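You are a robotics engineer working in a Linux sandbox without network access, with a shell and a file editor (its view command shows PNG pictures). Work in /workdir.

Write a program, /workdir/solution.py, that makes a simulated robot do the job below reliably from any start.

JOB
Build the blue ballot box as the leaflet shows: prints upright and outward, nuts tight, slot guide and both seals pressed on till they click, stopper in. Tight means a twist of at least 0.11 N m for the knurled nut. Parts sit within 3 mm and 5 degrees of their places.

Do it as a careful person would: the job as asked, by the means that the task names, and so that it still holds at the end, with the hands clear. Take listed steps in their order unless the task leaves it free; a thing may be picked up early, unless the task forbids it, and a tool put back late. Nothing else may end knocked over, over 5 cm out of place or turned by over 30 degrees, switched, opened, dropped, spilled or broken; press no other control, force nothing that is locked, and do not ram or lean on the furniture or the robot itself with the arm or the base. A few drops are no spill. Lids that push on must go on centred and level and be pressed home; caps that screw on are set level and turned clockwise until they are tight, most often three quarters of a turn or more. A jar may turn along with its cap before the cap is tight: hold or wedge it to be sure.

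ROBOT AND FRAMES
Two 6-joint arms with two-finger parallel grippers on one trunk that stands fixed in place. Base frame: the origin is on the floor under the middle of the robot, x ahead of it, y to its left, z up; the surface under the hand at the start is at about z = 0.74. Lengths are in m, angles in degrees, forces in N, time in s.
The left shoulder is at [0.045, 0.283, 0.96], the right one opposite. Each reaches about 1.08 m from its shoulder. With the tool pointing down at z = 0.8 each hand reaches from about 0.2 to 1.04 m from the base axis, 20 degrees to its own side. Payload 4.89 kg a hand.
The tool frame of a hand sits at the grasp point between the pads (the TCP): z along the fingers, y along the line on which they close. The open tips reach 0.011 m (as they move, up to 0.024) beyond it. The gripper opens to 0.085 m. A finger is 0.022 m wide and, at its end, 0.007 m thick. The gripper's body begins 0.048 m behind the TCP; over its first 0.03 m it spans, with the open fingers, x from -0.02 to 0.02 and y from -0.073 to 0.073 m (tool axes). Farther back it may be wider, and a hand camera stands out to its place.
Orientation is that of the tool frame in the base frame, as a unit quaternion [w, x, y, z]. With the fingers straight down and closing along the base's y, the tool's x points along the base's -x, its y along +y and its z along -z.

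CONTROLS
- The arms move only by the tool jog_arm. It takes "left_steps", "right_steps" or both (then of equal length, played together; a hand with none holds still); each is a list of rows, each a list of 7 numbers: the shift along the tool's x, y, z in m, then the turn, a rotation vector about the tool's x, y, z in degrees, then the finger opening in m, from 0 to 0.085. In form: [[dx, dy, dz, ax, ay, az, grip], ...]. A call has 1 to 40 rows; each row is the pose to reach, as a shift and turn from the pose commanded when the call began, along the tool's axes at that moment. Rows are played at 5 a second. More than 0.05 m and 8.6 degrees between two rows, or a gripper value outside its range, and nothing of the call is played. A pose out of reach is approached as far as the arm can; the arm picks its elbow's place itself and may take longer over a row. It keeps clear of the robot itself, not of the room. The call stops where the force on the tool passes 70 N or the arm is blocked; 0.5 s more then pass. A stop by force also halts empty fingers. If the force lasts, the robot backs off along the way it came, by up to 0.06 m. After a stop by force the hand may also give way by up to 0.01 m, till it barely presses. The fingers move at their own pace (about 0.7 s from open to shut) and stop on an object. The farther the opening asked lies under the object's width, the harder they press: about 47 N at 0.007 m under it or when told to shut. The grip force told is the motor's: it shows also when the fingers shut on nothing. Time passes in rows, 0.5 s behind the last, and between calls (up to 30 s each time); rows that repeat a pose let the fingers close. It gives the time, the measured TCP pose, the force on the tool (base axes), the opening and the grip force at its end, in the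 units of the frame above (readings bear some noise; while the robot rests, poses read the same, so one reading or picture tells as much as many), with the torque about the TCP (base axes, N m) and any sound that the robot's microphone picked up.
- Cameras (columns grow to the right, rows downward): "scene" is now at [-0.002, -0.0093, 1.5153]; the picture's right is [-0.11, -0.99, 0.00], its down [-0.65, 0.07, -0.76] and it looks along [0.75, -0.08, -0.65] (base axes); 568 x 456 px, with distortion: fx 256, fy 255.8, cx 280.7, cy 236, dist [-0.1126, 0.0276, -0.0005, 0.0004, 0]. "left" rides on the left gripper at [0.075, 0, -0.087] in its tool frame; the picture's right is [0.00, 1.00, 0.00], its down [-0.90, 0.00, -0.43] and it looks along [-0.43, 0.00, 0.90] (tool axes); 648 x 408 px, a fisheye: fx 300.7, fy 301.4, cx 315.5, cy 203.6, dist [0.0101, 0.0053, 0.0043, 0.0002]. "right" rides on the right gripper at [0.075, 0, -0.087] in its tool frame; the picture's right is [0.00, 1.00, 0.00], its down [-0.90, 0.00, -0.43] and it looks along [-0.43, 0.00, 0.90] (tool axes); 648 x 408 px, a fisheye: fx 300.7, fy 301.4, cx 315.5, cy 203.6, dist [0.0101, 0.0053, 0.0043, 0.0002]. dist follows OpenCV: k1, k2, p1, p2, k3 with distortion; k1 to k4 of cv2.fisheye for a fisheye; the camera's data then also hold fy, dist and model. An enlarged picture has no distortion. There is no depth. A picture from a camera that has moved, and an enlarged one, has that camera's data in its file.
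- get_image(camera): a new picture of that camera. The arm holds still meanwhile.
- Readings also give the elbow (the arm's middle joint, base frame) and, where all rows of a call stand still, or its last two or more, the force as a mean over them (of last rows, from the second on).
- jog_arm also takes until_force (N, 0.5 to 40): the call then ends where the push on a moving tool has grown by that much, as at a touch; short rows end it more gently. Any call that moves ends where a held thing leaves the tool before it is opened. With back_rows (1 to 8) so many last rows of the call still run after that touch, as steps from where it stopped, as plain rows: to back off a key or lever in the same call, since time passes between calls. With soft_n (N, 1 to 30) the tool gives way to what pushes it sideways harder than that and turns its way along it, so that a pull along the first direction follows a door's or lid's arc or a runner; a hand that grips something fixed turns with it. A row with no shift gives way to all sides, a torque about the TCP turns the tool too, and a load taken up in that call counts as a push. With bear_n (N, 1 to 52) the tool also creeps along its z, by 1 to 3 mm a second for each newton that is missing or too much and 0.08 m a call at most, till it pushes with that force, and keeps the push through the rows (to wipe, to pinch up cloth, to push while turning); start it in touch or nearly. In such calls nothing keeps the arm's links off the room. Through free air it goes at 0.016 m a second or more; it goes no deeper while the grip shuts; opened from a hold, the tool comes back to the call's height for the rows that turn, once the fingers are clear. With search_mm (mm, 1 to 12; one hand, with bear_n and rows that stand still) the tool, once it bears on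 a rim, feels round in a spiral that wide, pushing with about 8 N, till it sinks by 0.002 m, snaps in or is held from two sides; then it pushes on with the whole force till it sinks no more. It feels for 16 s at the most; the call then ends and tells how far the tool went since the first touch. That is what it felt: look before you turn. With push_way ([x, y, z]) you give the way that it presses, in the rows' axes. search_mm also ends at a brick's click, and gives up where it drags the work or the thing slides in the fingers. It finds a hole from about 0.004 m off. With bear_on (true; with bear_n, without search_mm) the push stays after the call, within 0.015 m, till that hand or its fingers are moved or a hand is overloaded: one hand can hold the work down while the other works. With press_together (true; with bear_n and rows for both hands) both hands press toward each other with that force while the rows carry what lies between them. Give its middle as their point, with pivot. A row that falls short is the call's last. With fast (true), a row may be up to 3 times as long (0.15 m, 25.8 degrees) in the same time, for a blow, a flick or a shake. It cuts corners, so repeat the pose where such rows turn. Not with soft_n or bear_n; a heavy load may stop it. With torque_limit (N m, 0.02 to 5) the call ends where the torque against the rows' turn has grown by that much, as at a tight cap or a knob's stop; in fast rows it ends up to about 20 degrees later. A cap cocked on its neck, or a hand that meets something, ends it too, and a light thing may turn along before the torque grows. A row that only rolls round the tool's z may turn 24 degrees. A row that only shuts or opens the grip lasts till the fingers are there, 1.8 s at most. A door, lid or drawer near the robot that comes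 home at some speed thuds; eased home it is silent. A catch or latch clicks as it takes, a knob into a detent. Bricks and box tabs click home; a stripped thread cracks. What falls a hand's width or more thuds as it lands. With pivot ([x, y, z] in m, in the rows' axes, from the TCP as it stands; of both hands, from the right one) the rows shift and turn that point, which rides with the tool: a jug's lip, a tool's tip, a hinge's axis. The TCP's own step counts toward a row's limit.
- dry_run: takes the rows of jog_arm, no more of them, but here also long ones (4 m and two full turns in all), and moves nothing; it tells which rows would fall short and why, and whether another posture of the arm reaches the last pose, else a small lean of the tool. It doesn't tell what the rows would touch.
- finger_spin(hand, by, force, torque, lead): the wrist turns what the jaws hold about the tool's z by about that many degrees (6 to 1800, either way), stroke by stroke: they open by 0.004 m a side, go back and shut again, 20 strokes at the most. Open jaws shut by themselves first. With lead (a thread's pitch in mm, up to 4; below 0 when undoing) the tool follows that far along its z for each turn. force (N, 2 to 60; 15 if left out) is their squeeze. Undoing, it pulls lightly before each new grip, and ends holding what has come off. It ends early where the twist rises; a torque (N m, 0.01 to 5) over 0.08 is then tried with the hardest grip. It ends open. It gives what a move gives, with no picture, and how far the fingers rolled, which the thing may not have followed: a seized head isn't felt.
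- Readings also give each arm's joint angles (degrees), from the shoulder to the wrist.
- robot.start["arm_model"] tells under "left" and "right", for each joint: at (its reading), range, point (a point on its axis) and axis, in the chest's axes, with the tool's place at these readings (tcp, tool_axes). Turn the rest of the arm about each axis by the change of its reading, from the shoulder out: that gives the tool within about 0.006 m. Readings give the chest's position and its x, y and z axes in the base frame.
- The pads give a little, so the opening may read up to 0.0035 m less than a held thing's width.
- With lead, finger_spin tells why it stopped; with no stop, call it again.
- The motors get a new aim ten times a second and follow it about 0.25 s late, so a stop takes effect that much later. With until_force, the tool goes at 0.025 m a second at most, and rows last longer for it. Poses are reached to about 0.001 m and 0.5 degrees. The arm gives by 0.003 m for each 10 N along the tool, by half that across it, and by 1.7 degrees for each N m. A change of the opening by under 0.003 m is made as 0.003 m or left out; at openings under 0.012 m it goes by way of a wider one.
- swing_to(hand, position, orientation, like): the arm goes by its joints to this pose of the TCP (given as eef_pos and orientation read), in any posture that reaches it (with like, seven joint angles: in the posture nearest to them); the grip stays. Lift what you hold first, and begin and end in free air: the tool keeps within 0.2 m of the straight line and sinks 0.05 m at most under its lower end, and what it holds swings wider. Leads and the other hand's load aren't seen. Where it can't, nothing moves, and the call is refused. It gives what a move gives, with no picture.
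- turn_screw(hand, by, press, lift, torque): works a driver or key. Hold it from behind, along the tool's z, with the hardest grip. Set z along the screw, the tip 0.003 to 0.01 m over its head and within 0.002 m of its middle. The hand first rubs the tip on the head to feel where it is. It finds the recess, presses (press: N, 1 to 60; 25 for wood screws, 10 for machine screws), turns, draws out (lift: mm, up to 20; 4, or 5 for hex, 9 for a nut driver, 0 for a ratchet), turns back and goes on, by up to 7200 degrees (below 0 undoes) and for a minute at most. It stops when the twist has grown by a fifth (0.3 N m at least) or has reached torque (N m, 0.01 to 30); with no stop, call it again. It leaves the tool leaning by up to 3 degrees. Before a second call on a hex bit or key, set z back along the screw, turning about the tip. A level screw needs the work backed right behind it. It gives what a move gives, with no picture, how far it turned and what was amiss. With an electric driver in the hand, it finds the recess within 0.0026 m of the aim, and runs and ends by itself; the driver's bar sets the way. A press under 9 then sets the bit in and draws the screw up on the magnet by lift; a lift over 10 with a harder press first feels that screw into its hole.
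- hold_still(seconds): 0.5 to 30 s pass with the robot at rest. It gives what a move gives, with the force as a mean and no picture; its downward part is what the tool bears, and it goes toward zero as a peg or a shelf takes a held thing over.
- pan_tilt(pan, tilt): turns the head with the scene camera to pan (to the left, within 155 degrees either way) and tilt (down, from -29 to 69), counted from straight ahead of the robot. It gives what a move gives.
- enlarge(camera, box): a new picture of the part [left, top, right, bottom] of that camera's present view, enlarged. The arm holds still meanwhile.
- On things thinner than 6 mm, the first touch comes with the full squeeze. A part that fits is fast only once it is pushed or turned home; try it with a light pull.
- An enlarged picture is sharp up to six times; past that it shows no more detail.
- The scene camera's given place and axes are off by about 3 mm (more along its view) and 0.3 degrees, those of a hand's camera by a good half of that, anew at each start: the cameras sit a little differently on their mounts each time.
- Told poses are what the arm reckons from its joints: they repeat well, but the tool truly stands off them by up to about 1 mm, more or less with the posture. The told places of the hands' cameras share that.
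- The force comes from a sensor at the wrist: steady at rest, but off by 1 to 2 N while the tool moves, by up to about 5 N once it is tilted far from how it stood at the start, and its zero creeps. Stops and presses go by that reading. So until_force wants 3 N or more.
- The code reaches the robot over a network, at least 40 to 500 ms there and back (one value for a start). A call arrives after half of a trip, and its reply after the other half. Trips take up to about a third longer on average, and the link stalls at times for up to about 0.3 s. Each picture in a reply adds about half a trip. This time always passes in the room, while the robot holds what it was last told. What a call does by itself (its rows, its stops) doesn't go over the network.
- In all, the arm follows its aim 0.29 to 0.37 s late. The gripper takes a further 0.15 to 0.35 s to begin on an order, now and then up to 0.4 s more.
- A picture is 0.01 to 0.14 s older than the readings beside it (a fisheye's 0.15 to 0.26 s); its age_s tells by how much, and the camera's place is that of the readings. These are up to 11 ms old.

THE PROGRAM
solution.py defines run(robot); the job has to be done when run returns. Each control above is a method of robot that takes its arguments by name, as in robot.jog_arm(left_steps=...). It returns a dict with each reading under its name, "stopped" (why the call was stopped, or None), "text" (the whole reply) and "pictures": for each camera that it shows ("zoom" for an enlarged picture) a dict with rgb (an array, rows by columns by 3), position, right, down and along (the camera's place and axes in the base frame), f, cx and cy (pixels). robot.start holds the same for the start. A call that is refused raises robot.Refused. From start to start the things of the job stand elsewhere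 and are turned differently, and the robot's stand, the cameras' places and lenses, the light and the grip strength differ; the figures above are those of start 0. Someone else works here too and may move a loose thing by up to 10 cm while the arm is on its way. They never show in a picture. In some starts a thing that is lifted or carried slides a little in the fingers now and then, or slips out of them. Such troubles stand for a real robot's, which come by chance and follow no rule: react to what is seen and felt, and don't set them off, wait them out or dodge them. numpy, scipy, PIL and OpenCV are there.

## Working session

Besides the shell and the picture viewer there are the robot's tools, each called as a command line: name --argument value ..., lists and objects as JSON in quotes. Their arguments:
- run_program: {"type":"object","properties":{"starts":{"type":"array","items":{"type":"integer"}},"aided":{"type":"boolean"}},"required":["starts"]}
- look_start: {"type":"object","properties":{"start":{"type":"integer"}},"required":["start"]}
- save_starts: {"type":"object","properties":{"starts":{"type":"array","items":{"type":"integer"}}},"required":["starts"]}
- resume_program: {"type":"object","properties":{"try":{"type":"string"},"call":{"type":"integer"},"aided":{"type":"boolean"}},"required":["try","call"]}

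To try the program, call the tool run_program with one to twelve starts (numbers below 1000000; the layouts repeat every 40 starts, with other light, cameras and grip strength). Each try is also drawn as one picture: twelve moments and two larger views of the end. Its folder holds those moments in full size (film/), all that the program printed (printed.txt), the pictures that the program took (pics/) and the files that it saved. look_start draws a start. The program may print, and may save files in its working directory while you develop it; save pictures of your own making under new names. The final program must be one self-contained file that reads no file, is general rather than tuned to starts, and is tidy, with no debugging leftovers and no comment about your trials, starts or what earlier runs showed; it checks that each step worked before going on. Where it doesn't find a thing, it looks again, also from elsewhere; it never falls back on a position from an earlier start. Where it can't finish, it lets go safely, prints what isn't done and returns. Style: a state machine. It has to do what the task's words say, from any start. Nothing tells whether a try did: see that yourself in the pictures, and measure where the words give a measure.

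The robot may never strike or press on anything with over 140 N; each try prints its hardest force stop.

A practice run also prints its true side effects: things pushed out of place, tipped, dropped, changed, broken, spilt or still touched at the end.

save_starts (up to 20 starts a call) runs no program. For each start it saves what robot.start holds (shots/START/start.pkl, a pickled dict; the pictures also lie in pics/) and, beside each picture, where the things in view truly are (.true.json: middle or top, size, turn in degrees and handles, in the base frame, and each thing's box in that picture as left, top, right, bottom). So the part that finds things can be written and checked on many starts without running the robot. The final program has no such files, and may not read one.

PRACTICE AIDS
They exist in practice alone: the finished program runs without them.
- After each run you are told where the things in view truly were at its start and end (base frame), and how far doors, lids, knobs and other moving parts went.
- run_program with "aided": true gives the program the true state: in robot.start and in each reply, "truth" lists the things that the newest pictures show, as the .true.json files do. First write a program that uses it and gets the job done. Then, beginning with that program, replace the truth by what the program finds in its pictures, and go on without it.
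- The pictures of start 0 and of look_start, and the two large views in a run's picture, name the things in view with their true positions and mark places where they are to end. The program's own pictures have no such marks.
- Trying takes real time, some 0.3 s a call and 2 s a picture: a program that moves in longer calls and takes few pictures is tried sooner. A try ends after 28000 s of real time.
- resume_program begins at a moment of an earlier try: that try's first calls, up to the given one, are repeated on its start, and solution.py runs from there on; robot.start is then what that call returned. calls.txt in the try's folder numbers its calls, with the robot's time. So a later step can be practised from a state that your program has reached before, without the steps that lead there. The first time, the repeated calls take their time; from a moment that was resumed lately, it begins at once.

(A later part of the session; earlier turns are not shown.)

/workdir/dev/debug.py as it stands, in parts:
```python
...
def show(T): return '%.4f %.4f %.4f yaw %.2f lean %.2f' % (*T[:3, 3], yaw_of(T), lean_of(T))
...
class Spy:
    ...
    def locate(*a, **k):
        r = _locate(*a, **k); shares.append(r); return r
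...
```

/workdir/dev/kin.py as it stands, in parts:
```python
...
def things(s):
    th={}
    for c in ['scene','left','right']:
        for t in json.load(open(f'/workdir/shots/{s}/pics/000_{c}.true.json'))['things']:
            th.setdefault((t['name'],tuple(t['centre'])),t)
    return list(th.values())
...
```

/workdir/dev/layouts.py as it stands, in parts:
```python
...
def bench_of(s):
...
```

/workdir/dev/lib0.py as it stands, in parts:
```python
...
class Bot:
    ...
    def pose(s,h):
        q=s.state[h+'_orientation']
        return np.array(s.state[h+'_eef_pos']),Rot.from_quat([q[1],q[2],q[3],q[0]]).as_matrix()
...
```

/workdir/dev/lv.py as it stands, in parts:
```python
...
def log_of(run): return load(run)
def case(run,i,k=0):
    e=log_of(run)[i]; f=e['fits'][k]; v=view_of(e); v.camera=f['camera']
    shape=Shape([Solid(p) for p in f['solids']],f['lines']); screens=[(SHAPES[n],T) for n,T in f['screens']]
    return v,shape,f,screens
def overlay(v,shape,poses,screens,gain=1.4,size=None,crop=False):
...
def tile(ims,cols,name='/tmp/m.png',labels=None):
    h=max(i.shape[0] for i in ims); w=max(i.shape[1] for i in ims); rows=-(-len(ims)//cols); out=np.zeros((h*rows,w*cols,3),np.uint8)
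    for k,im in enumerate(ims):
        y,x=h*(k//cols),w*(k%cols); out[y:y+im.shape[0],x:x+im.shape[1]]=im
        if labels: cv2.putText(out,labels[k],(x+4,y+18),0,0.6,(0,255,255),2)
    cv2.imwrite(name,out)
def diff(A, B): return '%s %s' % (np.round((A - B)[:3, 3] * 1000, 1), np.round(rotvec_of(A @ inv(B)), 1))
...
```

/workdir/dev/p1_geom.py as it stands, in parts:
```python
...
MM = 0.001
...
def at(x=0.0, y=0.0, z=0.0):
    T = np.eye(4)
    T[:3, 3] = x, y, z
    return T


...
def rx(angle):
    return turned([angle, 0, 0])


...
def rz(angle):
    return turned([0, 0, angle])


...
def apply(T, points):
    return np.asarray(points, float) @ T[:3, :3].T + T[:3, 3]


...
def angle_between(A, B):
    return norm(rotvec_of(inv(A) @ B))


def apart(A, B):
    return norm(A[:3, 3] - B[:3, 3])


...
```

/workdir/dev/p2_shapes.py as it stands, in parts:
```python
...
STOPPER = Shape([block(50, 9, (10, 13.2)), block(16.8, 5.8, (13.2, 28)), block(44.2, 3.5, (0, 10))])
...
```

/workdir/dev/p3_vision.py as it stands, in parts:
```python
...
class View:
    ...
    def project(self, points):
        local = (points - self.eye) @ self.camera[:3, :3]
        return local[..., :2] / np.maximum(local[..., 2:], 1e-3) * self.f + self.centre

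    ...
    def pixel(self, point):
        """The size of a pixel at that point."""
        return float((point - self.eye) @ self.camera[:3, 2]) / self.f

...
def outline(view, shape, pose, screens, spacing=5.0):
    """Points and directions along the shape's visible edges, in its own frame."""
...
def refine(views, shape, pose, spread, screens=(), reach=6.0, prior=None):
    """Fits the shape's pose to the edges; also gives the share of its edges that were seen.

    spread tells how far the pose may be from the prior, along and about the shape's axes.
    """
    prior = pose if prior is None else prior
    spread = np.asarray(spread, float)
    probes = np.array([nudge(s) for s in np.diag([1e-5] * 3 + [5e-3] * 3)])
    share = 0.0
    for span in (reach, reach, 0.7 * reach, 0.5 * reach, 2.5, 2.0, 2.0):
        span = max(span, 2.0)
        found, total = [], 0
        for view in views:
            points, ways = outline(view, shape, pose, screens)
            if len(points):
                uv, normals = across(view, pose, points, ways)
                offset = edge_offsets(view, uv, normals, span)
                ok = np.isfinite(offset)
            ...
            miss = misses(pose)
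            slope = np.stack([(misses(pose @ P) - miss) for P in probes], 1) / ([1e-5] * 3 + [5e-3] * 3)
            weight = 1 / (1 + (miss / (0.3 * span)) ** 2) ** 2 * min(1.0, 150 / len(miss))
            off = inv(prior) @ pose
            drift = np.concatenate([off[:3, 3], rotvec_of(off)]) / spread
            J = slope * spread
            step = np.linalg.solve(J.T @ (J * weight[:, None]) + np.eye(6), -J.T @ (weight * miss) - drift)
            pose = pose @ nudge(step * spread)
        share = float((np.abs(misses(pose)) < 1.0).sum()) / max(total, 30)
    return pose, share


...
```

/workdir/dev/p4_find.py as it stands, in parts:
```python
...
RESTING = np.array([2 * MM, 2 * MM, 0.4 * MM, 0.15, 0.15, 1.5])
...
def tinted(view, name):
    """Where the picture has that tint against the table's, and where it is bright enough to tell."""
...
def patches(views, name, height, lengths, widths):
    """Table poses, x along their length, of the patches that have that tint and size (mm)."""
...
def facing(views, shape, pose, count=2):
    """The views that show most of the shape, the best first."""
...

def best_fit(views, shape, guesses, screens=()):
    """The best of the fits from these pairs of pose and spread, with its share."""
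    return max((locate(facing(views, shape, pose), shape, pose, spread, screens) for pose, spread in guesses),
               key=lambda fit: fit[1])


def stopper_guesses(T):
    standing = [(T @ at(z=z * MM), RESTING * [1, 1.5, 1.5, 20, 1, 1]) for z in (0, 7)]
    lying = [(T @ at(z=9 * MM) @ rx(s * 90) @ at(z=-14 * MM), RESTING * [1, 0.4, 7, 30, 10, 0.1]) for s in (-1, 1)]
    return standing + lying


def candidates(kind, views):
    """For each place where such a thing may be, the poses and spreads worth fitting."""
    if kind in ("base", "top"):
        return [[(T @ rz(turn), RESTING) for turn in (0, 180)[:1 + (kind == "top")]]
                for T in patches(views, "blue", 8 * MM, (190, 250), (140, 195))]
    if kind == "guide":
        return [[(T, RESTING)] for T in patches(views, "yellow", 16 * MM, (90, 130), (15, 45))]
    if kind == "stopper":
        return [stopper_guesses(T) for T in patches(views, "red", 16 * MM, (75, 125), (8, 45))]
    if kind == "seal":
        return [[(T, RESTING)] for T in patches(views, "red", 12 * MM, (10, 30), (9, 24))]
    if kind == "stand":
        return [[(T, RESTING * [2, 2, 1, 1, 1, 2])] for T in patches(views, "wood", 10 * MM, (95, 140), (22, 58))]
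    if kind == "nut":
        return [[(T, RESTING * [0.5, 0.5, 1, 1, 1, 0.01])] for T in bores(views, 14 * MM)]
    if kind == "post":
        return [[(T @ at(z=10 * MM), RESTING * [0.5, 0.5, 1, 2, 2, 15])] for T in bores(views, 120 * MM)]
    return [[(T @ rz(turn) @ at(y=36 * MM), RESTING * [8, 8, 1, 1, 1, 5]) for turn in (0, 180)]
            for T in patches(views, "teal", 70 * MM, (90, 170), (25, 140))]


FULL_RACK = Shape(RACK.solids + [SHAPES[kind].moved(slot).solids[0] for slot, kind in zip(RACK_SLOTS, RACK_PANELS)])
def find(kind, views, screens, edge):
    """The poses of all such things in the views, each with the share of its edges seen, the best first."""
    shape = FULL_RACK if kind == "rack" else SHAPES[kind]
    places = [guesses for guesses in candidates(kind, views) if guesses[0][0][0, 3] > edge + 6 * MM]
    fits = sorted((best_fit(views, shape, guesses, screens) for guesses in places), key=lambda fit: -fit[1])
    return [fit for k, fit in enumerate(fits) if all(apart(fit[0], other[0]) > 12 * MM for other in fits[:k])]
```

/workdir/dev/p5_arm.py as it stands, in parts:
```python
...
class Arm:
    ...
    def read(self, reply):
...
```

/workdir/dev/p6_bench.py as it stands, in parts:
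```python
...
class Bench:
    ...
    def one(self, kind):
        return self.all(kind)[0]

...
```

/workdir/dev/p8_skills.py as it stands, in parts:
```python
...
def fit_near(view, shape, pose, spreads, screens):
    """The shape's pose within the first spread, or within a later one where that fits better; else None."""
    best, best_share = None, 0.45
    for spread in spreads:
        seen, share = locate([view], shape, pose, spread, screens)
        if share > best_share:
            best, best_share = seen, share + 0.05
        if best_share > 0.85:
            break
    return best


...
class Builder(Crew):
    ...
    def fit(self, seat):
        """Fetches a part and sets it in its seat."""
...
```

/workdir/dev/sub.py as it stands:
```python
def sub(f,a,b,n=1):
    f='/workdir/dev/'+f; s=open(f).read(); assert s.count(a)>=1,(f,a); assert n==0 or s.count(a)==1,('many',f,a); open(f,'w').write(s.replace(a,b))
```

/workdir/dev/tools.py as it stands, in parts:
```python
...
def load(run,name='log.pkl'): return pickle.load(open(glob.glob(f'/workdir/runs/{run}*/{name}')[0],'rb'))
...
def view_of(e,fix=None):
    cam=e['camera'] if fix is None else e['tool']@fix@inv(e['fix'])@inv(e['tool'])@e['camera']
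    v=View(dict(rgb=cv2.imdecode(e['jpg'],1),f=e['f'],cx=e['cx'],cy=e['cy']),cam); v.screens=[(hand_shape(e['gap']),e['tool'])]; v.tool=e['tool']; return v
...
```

View /tmp/m.png

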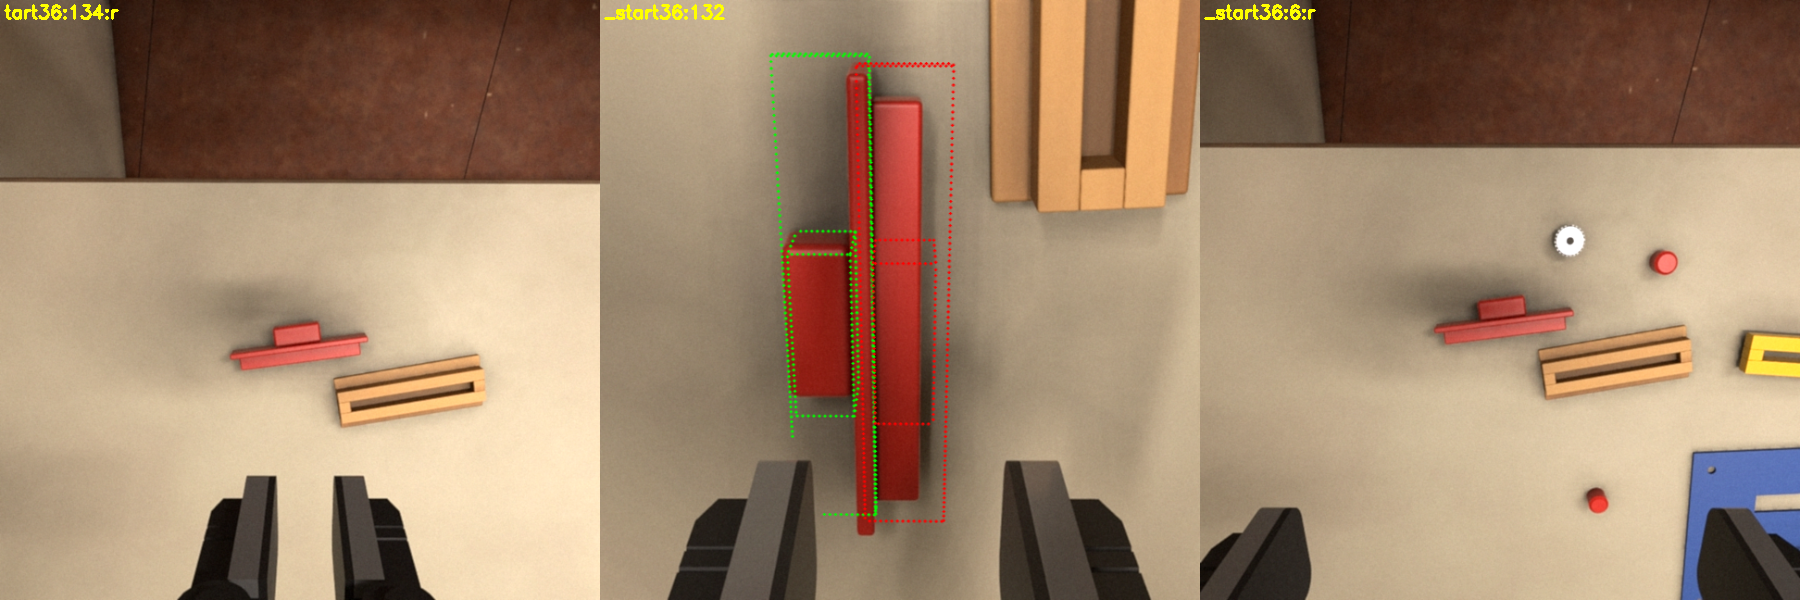

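```bash
cd /workdir; export OMP_NUM_THREADS=1; cat > /tmp/a.py <<'E'
exec(open('/workdir/dev/lv.py').read())
for s in (36,38,15,7):
    print([t for t in things(s) if 'stopper' in t['name']])
L=log_of('022_start36')
for i in (134,6):
    v=view_of(L[i])
    for gs in candidates('stopper',[v]):
        for T,sp in gs:
            P,sh=locate([v],STOPPER,T,sp); print(i,show(T),'->',show(P),round(sh,2))
E
python3 /tmp/a.py
```

```text
[{'name': 'slot stopper', 'centre': [0.702, -0.618, 0.749], 'size': [0.1, 0.018, 0.028], 'yaw': 97.0, 'tilt': 90, 'foot_top_z': [0.74, 0.758], 'box': [393, 240, 416, 249]}]
[{'name': 'slot stopper', 'centre': [0.717, -0.674, 0.749], 'size': [0.1, 0.018, 0.028], 'yaw': -49.0, 'tilt': 90, 'foot_top_z': [0.74, 0.758], 'box': [377, 226, 387, 241]}]
[{'name': 'slot stopper', 'centre': [0.788, -0.526, 0.757], 'size': [0.1, 0.018, 0.028], 'yaw': -175.0, 'tilt': 5, 'foot_top_z': [0.739, 0.775], 'box': [385, 231, 404, 249]}]
[{'name': 'slot stopper', 'centre': [0.781, -0.455, 0.761], 'size': [0.1, 0.018, 0.028], 'yaw': -70.0, 'tilt': 0, 'foot_top_z': [0.747, 0.775], 'box': [348, 269, 374, 282]}]
134 0.6990 -0.6194 0.7400 yaw 97.35 lean 0.00 -> 0.7056 -0.6154 0.7401 yaw 98.06 lean 4.15 0.53
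134 0.6990 -0.6194 0.7470 yaw 97.35 lean 0.00 -> 0.7092 -0.6172 0.7471 yaw 97.46 lean 0.25 0.71
134 0.7129 -0.6176 0.7490 yaw 97.35 lean 90.00 -> 0.7140 -0.6168 0.7490 yaw 97.74 lean 92.92 0.63
134 0.6851 -0.6212 0.7490 yaw 97.35 lean 90.00 -> 0.6870 -0.6186 0.7490 yaw 97.83 lean 90.55 0.58
6 0.7016 -0.6184 0.7400 yaw 96.91 lean 0.00 -> 0.6954 -0.6203 0.7400 yaw 98.21 lean 4.17 0.63
6 0.7016 -0.6184 0.7470 yaw 96.91 lean 0.00 -> 0.6942 -0.6200 0.7470 yaw 97.43 lean 2.19 0.58
6 0.7155 -0.6167 0.7490 yaw 96.91 lean 90.00 -> 0.7169 -0.6165 0.7490 yaw 97.15 lean 94.39 0.7
6 0.6877 -0.6201 0.7490 yaw 96.91 lean 90.00 -> 0.6905 -0.6174 0.7489 yaw 97.35 lean 82.93 0.62
```

```bash
cd /workdir; export OMP_NUM_THREADS=1; python3 dev/lv.py 022_start39:1:r 022_start39:2:r 022_start39:3:r 022_start8:1:r 022_start8:2:r 022_start7:2:r; head -30 runs/022_start39/trace.txt
```

```text
   0    0.0 == SURVEY wall 0 cpu 0
   3    4.2   calibrate -> left 0.93 [-2.   0.3 -0.3] [-0.1  0.   0.1]
  13   18.1   calibrate -> right 0.91 [ 1.3 -0.3 -0. ] [ 0.1  0.  -0. ]
  24   30.4   survey -> edge 0.592 missing ['rack']
      base 0.8504 -0.0445 0.7400 yaw 1.07 lean 0.07
      top 0.8657 -0.4341 0.7404 yaw 93.06 lean 0.05
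      post 0.6738 0.1029 0.7499 yaw -2.13 lean 0.06
      post 0.6797 0.2703 0.7500 yaw -1.88 lean 0.07
      post 0.6758 0.1587 0.7498 yaw -1.93 lean 0.06
      post 0.6778 0.2146 0.7500 yaw -1.92 lean 0.10
      guide 0.7274 -0.2506 0.7404 yaw 159.87 lean 0.01
      stopper 0.7723 -0.6746 0.7405 yaw 106.22 lean 0.40
      stand 0.7393 -0.4963 0.7400 yaw 90.11 lean 0.01
      seal 0.6340 -0.5303 0.7400 yaw 113.25 lean 0.01
      seal 0.6092 -0.2028 0.7402 yaw 90.00 lean 0.00
      nut 0.8216 -0.1968 0.7399 yaw 0.00 lean 0.00
      nut 0.7245 -0.3686 0.7400 yaw -0.00 lean 0.00
      nut 0.6545 -0.4068 0.7400 yaw 0.00 lean 0.00
      nut 0.6974 -0.1030 0.7399 yaw 0.00 lean 0.00
      holder 0.6710 0.1858 0.7400 yaw 88.02 lean 0.04
  24   30.4   search rack
  46   87.1   survey -> edge 0.592 missing ['rack']
      base 0.8504 -0.0445 0.7400 yaw 1.07 lean 0.07
      top 0.8657 -0.4341 0.7404 yaw 93.06 lean 0.05
      post 0.6738 0.1029 0.7499 yaw -2.13 lean 0.06
      post 0.6797 0.2703 0.7500 yaw -1.88 lean 0.07
      post 0.6758 0.1587 0.7498 yaw -1.93 lean 0.06
      post 0.6778 0.2146 0.7500 yaw -1.92 lean 0.10
      guide 0.7274 -0.2506 0.7404 yaw 159.87 lean 0.01
      stopper 0.7723 -0.6746 0.7405 yaw 106.22 lean 0.40
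```

View /tmp/m.png

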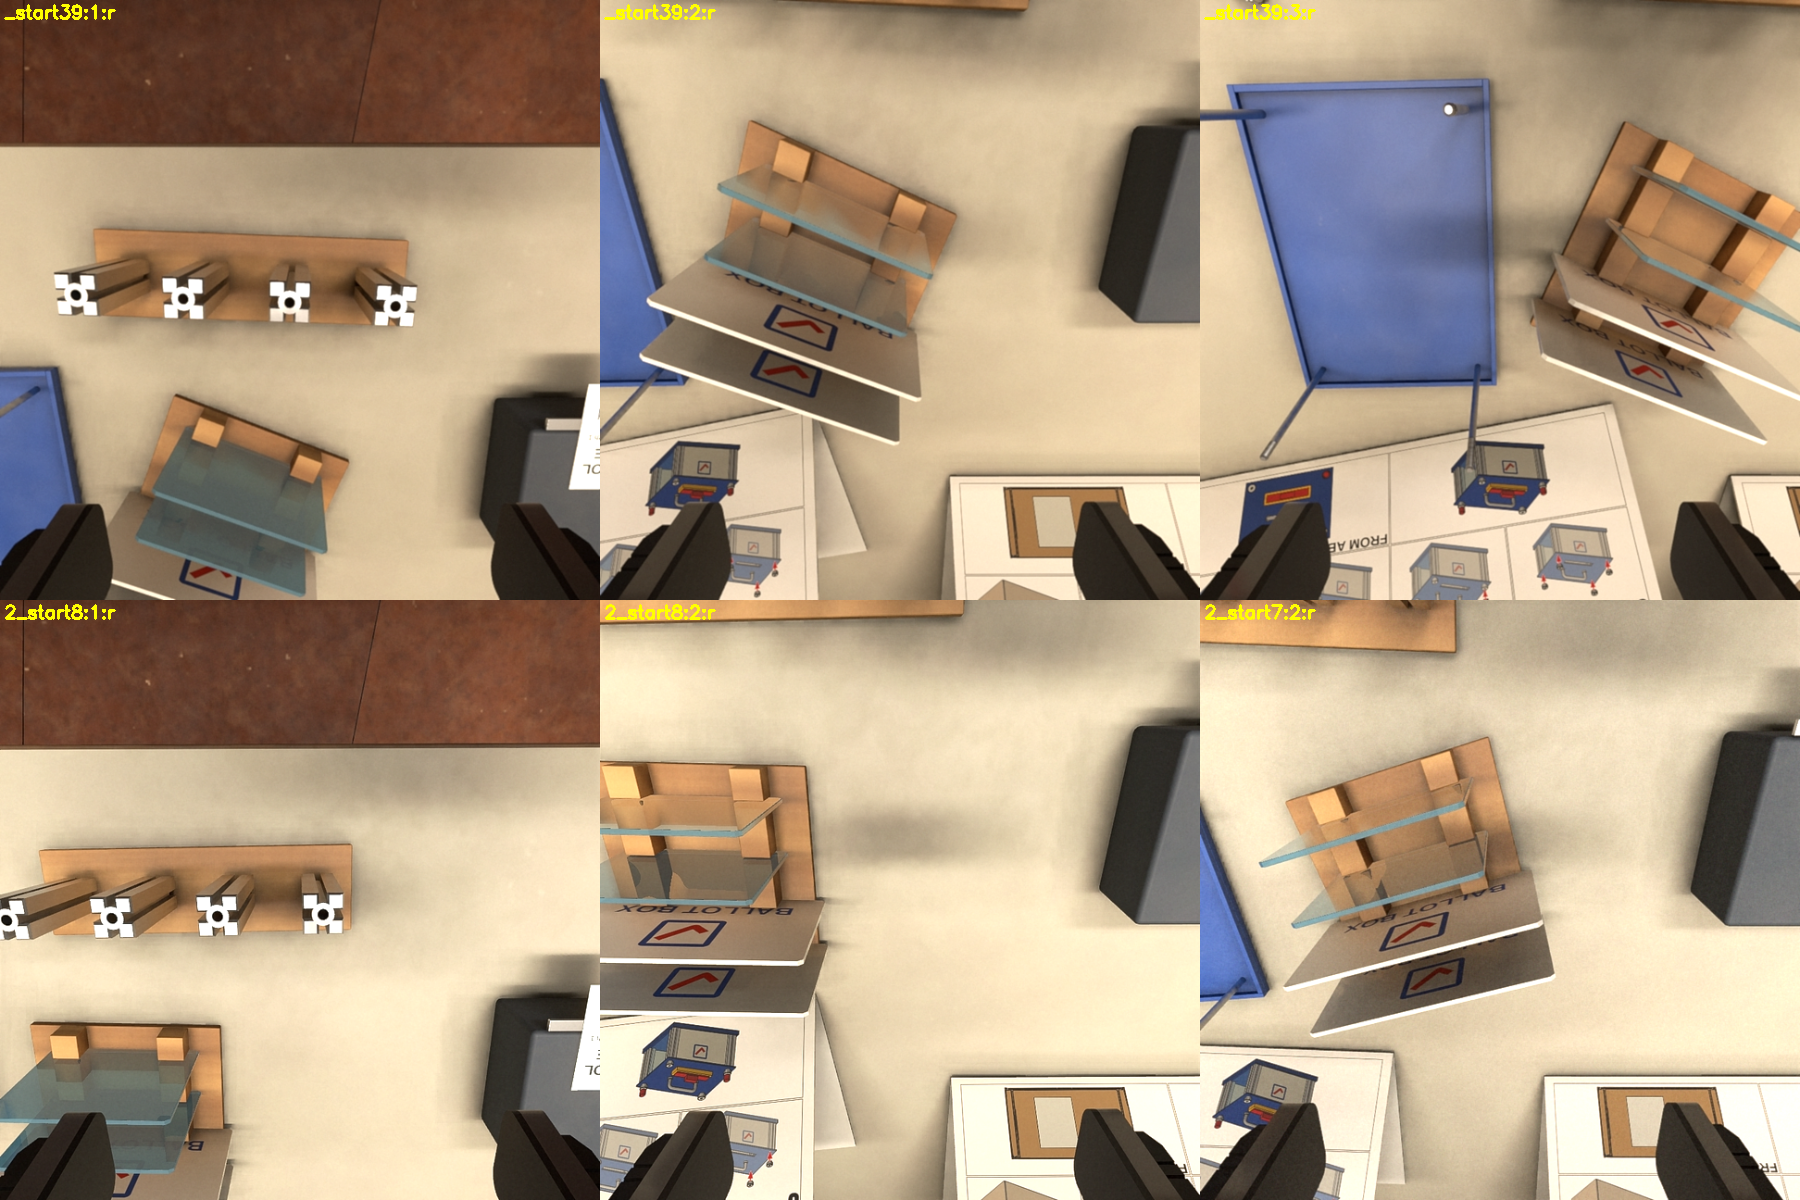

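```bash
cd /workdir; export OMP_NUM_THREADS=1; cat > /tmp/a.py <<'E'
exec(open('/workdir/dev/sub.py').read())
sub('p3_vision.py','''    share = 0.0
    for span in (reach''','''    share, expected = 0.0, sum(len(outline(view, shape, prior, screens)[0]) for view in views)
    for span in (reach''')
sub('p3_vision.py','max(total, 30)','max(total, 0.8 * expected, 30)')
sub('p8_skills.py','''    """The shape's pose within the first spread, or within a later one where that fits better; else None."""
    best, best_share = None, 0.45
    for spread in spreads:
        seen, share = locate([view], shape, pose, spread, screens)
        if share > best_share:
            best, best_share = seen, share + 0.05
        if best_share > 0.85:
            break
    return best
''','''    """The shape's pose within these spreads, or None; the farther off a pose is, the better it has to fit."""
    best, best_share = refine([view], shape, pose, spreads[0], screens, 4.0)
    for spread, lead in zip(spreads, (0.02, 0.08, 0.08)):
        if best_share < 0.87:
            seen, share = locate([view], shape, pose, spread, screens)
            if share > best_share + lead:
                best, best_share = seen, share
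    return best if best_share > 0.48 else None
''')
E
python3 /tmp/a.py; cat > dev/refit.py <<'E'
"""Refits the logged cases of runs with the present code; prints those that change or are weak."""
exec(open('/workdir/dev/lv.py').read())
for run in sys.argv[1:]:
    for i,e in enumerate(log_of(run)):
        for k,f in enumerate(e['fits']):
            v,shape,f,scr=case(run,i,k); t=time.time()
            new=fit_near(v,shape,f['prior'],f['spreads'],scr); old=f['seen']
            sh=lambda T: None if T is None else round(refine([v],shape,T,[1e-5]*3+[.001]*3,scr,2)[1],2)
            if (new is None)!=(old is None) or (new is not None and (apart(new,old)>0.5*MM or angle_between(new,old)>0.6)):
                print(run,i,k,'size',np.round((shape.high-shape.low)*1000).astype(int),'old',sh(old),diff(old,f['prior']) if old is not None else '','new',sh(new),diff(new,f['prior']) if new is not None else '',flush=True)
E
(python3 dev/refit.py 022_start36 > /tmp/o1.txt & python3 dev/refit.py 022_start8 022_start7 > /tmp/o2.txt; wait); cat /tmp/o1.txt /tmp/o2.txt | sed 's/  */ /g'
```

```text
022_start36 27 0 size [211 161 152] old 0.8 [ 4.3 -3.5 0.1] [-0. 0. -0.5] new 0.91 [ 1.2 -0.5 0. ] [ 0. -0. -0.1]
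022_start36 29 0 size [211 161 152] old 0.81 [ 0. -0.4 0.2] [0. 0. 0.1] new 0.91 [-3.2 2.9 -0. ] [ 0. -0. 0.5]
022_start36 47 0 size [116 3 109] old 0.95 [ 1.5 -0.3 0.1] [ 0.1 0. -0. ] new 0.96 [-0.3 -0.3 -0.1] [ 0.1 -0. -0. ]
022_start36 55 0 size [166 3 109] old 0.88 [-0.3 6.6 -0.1] [-0. 0. -0.1] new 0.79 [-0.1 -0.1 0.1] [ 0. 0. -0.1]
022_start36 135 0 size [100 18 28] old 0.56 [-14.4 2.2 -0. ] [ 0. -0.4 0.5] new 0.53 [-0.6 -0. 0.2] [-0.3 2.1 0.4]
022_start36 138 0 size [100 18 28] old 0.48 [15.1 -8.6 0.2] [ 0. -0.1 -0.1] new 0.5 [ 0.3 -0.2 0.3] [ 0. -0.3 0. ]
022_start8 35 0 size [116 3 109] old 0.66 [ 2.1 0.5 -0. ] [-0. -0. 1.7] new 0.84 [ 0.5 0.5 -0.1] [-0. -0. 0.1]
022_start8 54 0 size [211 161 152] old 0.9 [0.4 1.6 0.2] [ 0.2 0.1 -0.3] new 1.0 [ 0.2 0.5 -0.2] [-0.1 0. 0. ]
022_start8 59 0 size [211 161 152] old 0.53 [-14.2 -8.3 0. ] [ 0. -0. 7.7] new 0.43 [-0. -0.4 0. ] [ 0. 0. -0.2]
022_start8 60 0 size [211 161 152] old 0.37 [ 0.4 -0.3 0. ] [-0. 0. 0.1] new None 
022_start8 66 0 size [211 161 152] old 0.5 [-0.2 0. -0. ] [ 0. 0. -0.8] new 0.47 [ 0.9 -1.1 0.1] [0. 0. 0.1]
022_start8 68 0 size [218 169 49] old 0.53 [-0.1 0.6 1. ] [-0.8 0.2 0.7] new 0.53 [-0.2 0.2 0.3] [-0.3 0.4 0.6]
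022_start8 69 0 size [211 161 152] old 0.43 [ 4.9 -3.3 0. ] [-0. -0. 2.1] new None 
022_start7 34 0 size [116 3 109] old 0.89 [-0.1 0.6 -0.1] [-0.1 -0.1 0.2] new 0.88 [0.1 0.2 0. ] [ 0. -0.1 0.2]
022_start7 40 0 size [116 3 109] old 0.96 [-0.7 -0.2 -0.2] [ 0. -0. -0.1] new 0.97 [ 0.6 -0.1 -0.1] [ 0. 0. -0.1]
```

```bash
cd /workdir; ls shots/15/pics; python3 - <<'E'
import cv2,json,glob
ims=[]
for s in (15,38,17):
  for c in ('scene','right'):
    f=glob.glob(f'shots/{s}/pics/*{c}.png')[0]; im=cv2.imread(f); T=json.load(open(f.replace('.png','.true.json')))
    T=T if isinstance(T,list) else T.get('things',T)
    b=[t['box'] for t in T if 'stopper' in t['name']]
    if not b: continue
    b=b[0]; cx,cy=(b[0]+b[2])//2,(b[1]+b[3])//2; r=max(b[2]-b[0],b[3]-b[1])//2+15
    ims.append(cv2.resize(im[max(0,cy-r):cy+r,max(0,cx-r):cx+r],(360,360),interpolation=cv2.INTER_CUBIC))
import numpy as np
cv2.imwrite('/tmp/m.png',np.hstack(ims))
E
```

```text
000_left.json
000_left.png
000_left.true.json
000_right.json
000_right.png
000_right.true.json
000_scene.json
000_scene.png
000_scene.true.json
```

View /tmp/m.png

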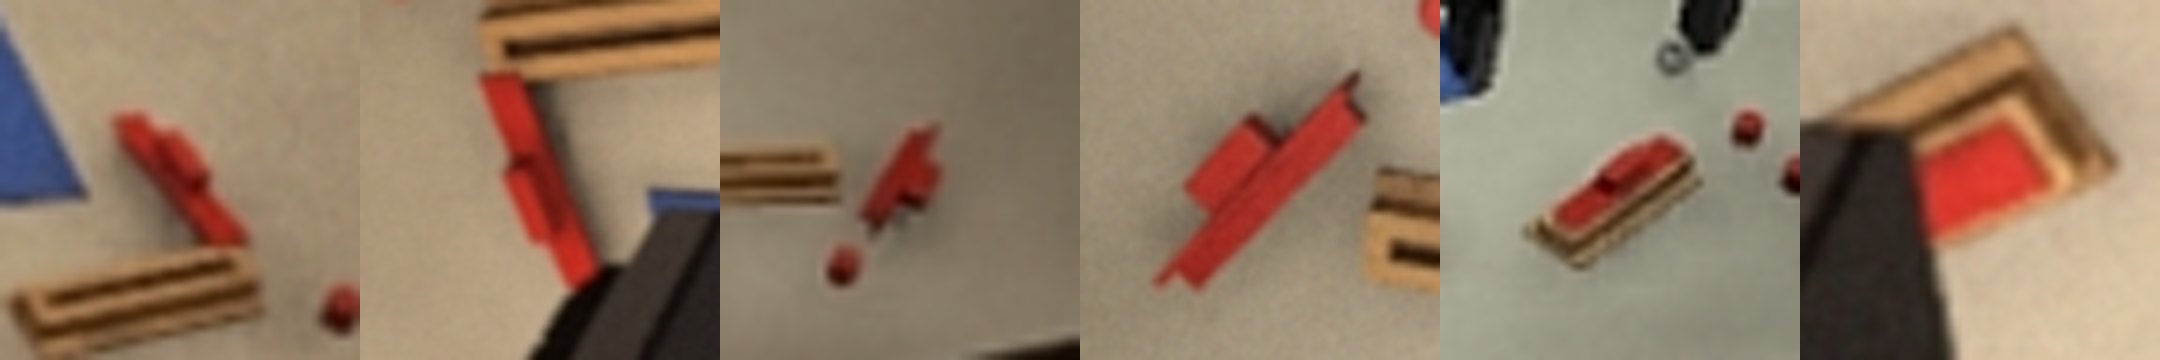

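```bash
cd /workdir; export OMP_NUM_THREADS=1; cat > /tmp/a.py <<'E'
exec(open('/workdir/dev/sub.py').read())
sub('p8_skills.py','''    for spread, lead in zip(spreads, (0.02, 0.08, 0.08)):
        if best_share < 0.87:
''','''    for spread, enough, lead in zip(spreads, (0.95, 0.85, 0.6), (0.02, 0.08, 0.08)):
        if best_share < enough:
''')
sub('p4_find.py','''def best_fit(views, shape, guesses, screens=()):
    """The best of the fits from these pairs of pose and spread, with its share."""
    return max((locate(facing(views, shape, pose), shape, pose, spread, screens) for pose, spread in guesses),
               key=lambda fit: fit[1])


def stopper_guesses(T):
    standing = [(T @ at(z=z * MM), RESTING * [1, 1.5, 1.5, 20, 1, 1]) for z in (0, 7)]
    lying = [(T @ at(z=9 * MM) @ rx(s * 90) @ at(z=-14 * MM), RESTING * [1, 0.4, 7, 30, 10, 0.1]) for s in (-1, 1)]
    return standing + lying
''','''def overlap(view, shape, pose, tint):
    """How well the shape's silhouette agrees with the patch of that tint round it, from 0 to 1."""
    drawn = np.zeros(view.rgb.shape[:2], np.uint8)
    for solid in shape.solids:
        cv2.fillConvexPoly(drawn, cv2.convexHull(np.int32(view.project(apply(pose, solid.points)).round())), 1)
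    near = cv2.distanceTransform(1 - drawn, cv2.DIST_L2, 3) < 0.012 / view.pixel(pose[:3, 3])
    patch = tinted(view, tint)[0] & near
    return (patch & drawn).sum() / max(1, (patch | drawn).sum())


def best_fit(views, shape, guesses, screens=(), tint=None):
    """The best of the fits from these pairs of pose and spread, with its share."""
    def merit(fit):
        return fit[1] + (3 * overlap(facing(views, shape, fit[0])[0], shape, fit[0], tint) if tint else 0)
    return max((locate(facing(views, shape, pose), shape, pose, spread, screens) for pose, spread in guesses), key=merit)


def stopper_guesses(T):
    """It may stand on the table or in its stand, or lie on either side."""
    standing = [(T @ at(z=z * MM), RESTING * [1, 1, 1.5, 6, 10, 1]) for z in (1, 7)]
    lying = [(T @ at(z=9 * MM) @ rx(s * 90) @ at(z=-14 * MM), RESTING * [1, 0.4, 5, 20, 10, 0.1]) for s in (-1, 1)]
    return standing + lying
''')
sub('p4_find.py','''    return [[(T @ rz(turn) @ at(y=36 * MM), RESTING * [8, 8, 1, 1, 1, 5]) for turn in (0, 180)]
            for T in patches(views, "teal", 70 * MM, (90, 170), (25, 140))]
''','''    wide = RESTING * [8, 8, 1, 1, 1, 5]
    by_foot = [[(T @ rz(turn) @ at(y=y * MM), wide) for turn in range(0, 360, 90) for y in (0, 40)]
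               for T in patches(views, "wood", 8 * MM, (135, 215), (60, 215))]
    by_windows = [[(T @ rz(turn) @ at(y=36 * MM), wide) for turn in (0, 180)]
                  for view in views for T in patches([view], "teal", 70 * MM, (90, 170), (25, 140))]
    return by_foot + by_windows
''')
sub('p4_find.py','''    fits = sorted((best_fit(views, shape, guesses, screens) for guesses in places), key=lambda fit: -fit[1])
''','''    tint = "red" if kind == "stopper" else None
    fits = sorted((best_fit(views, shape, guesses, screens, tint) for guesses in places), key=lambda fit: -fit[1])
''')
E
python3 /tmp/a.py; cat > /tmp/b.py <<'E'
exec(open('/workdir/dev/lv.py').read())
for run in sys.argv[1:]:
    L=log_of(run); s=int(run.split('start')[1]); B=bench_of(s)
    V=[view_of(e) for e in L[:14] if not e['fits'] and e['f']<1200][:10]
    print(run,len(V),[round(e['f']) for e in L[:13]])
    for kind,shape in (('stopper',STOPPER),('rack',FULL_RACK)):
        print(kind,'true',show(B.one(kind).pose))
        for gs in candidates(kind,V):
            t=time.time()
            if kind=='rack':
                P,sh=best_fit(V,shape,gs); print('  ',len(gs),show(gs[0][0]),'->',show(P),round(sh,2),round(time.time()-t,1)); continue
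            for T,sp in gs:
                W=facing(V,shape,T); P,sh=locate(W,shape,T,sp); print('  ',show(P),round(sh,2),round(overlap(W[0],shape,P,'red'),2))
E
(python3 /tmp/b.py 022_start36 022_start39 > /tmp/o1.txt 2>&1 & python3 /tmp/b.py 022_start8 022_start7 > /tmp/o2.txt 2>&1; wait); cat /tmp/o1.txt /tmp/o2.txt
```

```text
Traceback (most recent call last):
  File "/tmp/b.py", line 3, in <module>
    L=log_of(run); s=int(run.split('start')[1]); B=bench_of(s)
                                                   ^^^^^^^^
NameError: name 'bench_of' is not defined
Traceback (most recent call last):
  File "/tmp/b.py", line 3, in <module>
    L=log_of(run); s=int(run.split('start')[1]); B=bench_of(s)
                                                   ^^^^^^^^
NameError: name 'bench_of' is not defined
```

```bash
cd /workdir; export OMP_NUM_THREADS=1; sed -i "1s/tools.py/layouts.py/" dev/lv.py; (python3 /tmp/b.py 022_start36 022_start39 > /tmp/o1.txt 2>&1 & python3 /tmp/b.py 022_start8 022_start7 > /tmp/o2.txt 2>&1; wait); cat /tmp/o1.txt /tmp/o2.txt
```

```text
022_start36 10 [532, 591, 534, 532, 592, 538, 592, 533, 533, 593, 590, 533, 1756]
stopper true 0.6881 -0.6197 0.7490 yaw 97.00 lean 90.00
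   0.6975 -0.6179 0.7410 yaw 97.57 lean 0.70 0.6 0.35
   0.7059 -0.6176 0.7471 yaw 97.62 lean 0.57 0.59 0.65
   0.7164 -0.6165 0.7490 yaw 97.24 lean 89.01 0.79 0.89
   0.6910 -0.6217 0.7490 yaw 97.22 lean 87.48 0.6 0.41
rack true 0.8900 0.1393 0.7400 yaw -87.00 lean 0.00
   8 0.8603 0.1377 0.7400 yaw 92.83 lean 0.00 -> 0.8879 0.1386 0.7399 yaw -87.21 lean 0.05 0.51 7.6
   2 0.8244 0.1293 0.7400 yaw 91.64 lean 0.00 -> 0.8868 0.1383 0.7398 yaw -87.31 lean 0.08 0.55 1.7
   2 0.8265 0.1330 0.7400 yaw 90.00 lean 0.00 -> 0.8879 0.1386 0.7399 yaw -87.22 lean 0.05 0.51 1.8
   2 0.8214 0.1314 0.7400 yaw 90.68 lean 0.00 -> 0.8874 0.1386 0.7399 yaw -87.47 lean 0.01 0.51 1.8
022_start39 10 [534, 589, 531, 529, 591, 538, 590, 529, 529, 589, 592, 531, 589]
stopper true 0.7710 -0.6750 0.7400 yaw -74.00 lean 0.00
   0.7730 -0.6740 0.7410 yaw 106.64 lean 0.34 0.65 0.92
   0.7713 -0.6737 0.7469 yaw 105.94 lean 0.35 0.61 0.91
   0.7824 -0.6721 0.7489 yaw 106.09 lean 84.04 0.4 0.73
   0.7552 -0.6814 0.7490 yaw 106.06 lean 87.43 0.39 0.34
rack true 0.8627 0.1625 0.7400 yaw -113.00 lean 0.00
   8 0.8346 0.1734 0.7400 yaw 67.73 lean 0.00 -> 0.8628 0.1629 0.7399 yaw -112.52 lean 0.01 0.58 7.0
   2 0.8066 0.1907 0.7400 yaw 66.80 lean 0.00 -> 0.8612 0.1619 0.7398 yaw -112.33 lean 0.09 0.51 1.7
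   2 0.8076 0.1916 0.7400 yaw 67.17 lean 0.00 -> 0.8628 0.1629 0.7399 yaw -112.53 lean 0.01 0.58 1.6
022_start8 10 [532, 590, 531, 531, 589, 538, 589, 532, 532, 592, 591, 531, 1748]
stopper true 0.6350 -0.6210 0.7400 yaw -98.00 lean 0.00
   0.6356 -0.6203 0.7410 yaw 82.35 lean 0.27 0.82 0.93
   0.6359 -0.6187 0.7471 yaw 82.34 lean 0.16 0.79 0.9
   0.6542 -0.6236 0.7491 yaw 83.37 lean 88.69 0.56 0.33
   0.6146 -0.6184 0.7489 yaw 82.21 lean 90.99 0.68 0.23
rack true 0.8630 0.0785 0.7400 yaw -91.00 lean 0.00
   8 0.8368 0.0801 0.7400 yaw 88.67 lean 0.00 -> 0.8628 0.0788 0.7402 yaw -91.29 lean 0.09 0.95 7.8
   2 0.8048 0.0026 0.7400 yaw 124.94 lean 0.00 -> 0.8762 0.0819 0.7401 yaw -70.40 lean 0.02 0.33 1.4
   2 0.8051 0.0010 0.7400 yaw 127.82 lean 0.00 -> 0.8754 0.0809 0.7400 yaw -67.74 lean 0.00 0.31 1.5
   2 0.8046 0.0872 0.7400 yaw 88.64 lean 0.00 -> 0.8630 0.0788 0.7401 yaw -91.29 lean 0.04 0.91 1.9
022_start7 10 [532, 592, 530, 533, 592, 538, 592, 532, 532, 591, 590, 535, 1754]
stopper true 0.7810 -0.4550 0.7470 yaw -70.00 lean 0.00
   0.7821 -0.4550 0.7412 yaw 110.01 lean 0.38 0.78 0.94
   0.7803 -0.4548 0.7468 yaw 110.11 lean 0.37 0.81 0.96
   0.8013 -0.4479 0.7491 yaw 110.25 lean 88.48 0.5 0.39
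   0.7615 -0.4639 0.7490 yaw 110.26 lean 90.02 0.56 0.22
rack true 0.8630 0.1635 0.7400 yaw -75.00 lean 0.00
   8 0.8350 0.1550 0.7400 yaw 105.07 lean 0.00 -> 0.8633 0.1627 0.7400 yaw -74.57 lean 0.05 0.66 7.5
   2 0.8090 0.1303 0.7400 yaw 104.74 lean 0.00 -> 0.8635 0.1621 0.7400 yaw -74.58 lean 0.05 0.68 1.8
   2 0.8105 0.1330 0.7400 yaw 104.04 lean 0.00 -> 0.8605 0.1616 0.7402 yaw -74.61 lean 0.03 0.56 1.7
   2 0.8010 0.1530 0.7400 yaw 106.93 lean 0.00 -> 0.8634 0.1624 0.7400 yaw -74.56 lean 0.05 0.68 1.8
```

```bash
cd /workdir; export OMP_NUM_THREADS=1; cat > /tmp/b.py <<'E'
exec(open('/workdir/dev/lv.py').read())
ims=[]
for run in sys.argv[1:]:
    L=log_of(run); s=int(run.split('start')[1]); B=bench_of(s)
    V=[view_of(e) for e in L[:12] if not e['fits'] and e['f']<1200][:10]
    T=B.one('rack').pose; W=facing(V,FULL_RACK,T)
    P,sh=locate(W,FULL_RACK,T,RESTING); print(show(P),sh,[V.index(w) for w in W],[round(locate([w],FULL_RACK,T,RESTING)[1],2) for w in W])
    ims+=[overlay(w,FULL_RACK,[P],[],size=600,crop=True) for w in W]
tile(ims,2)
E
python3 /tmp/b.py 022_start36 022_start39
```

```text
0.8879 0.1386 0.7398 yaw -87.21 lean 0.06 0.5060810810810811 [0, 2] [0.65, 0.86]
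0.8622 0.1621 0.7399 yaw -112.09 lean 0.02 0.5711206896551724 [0, 2] [0.98, 0.92]
```

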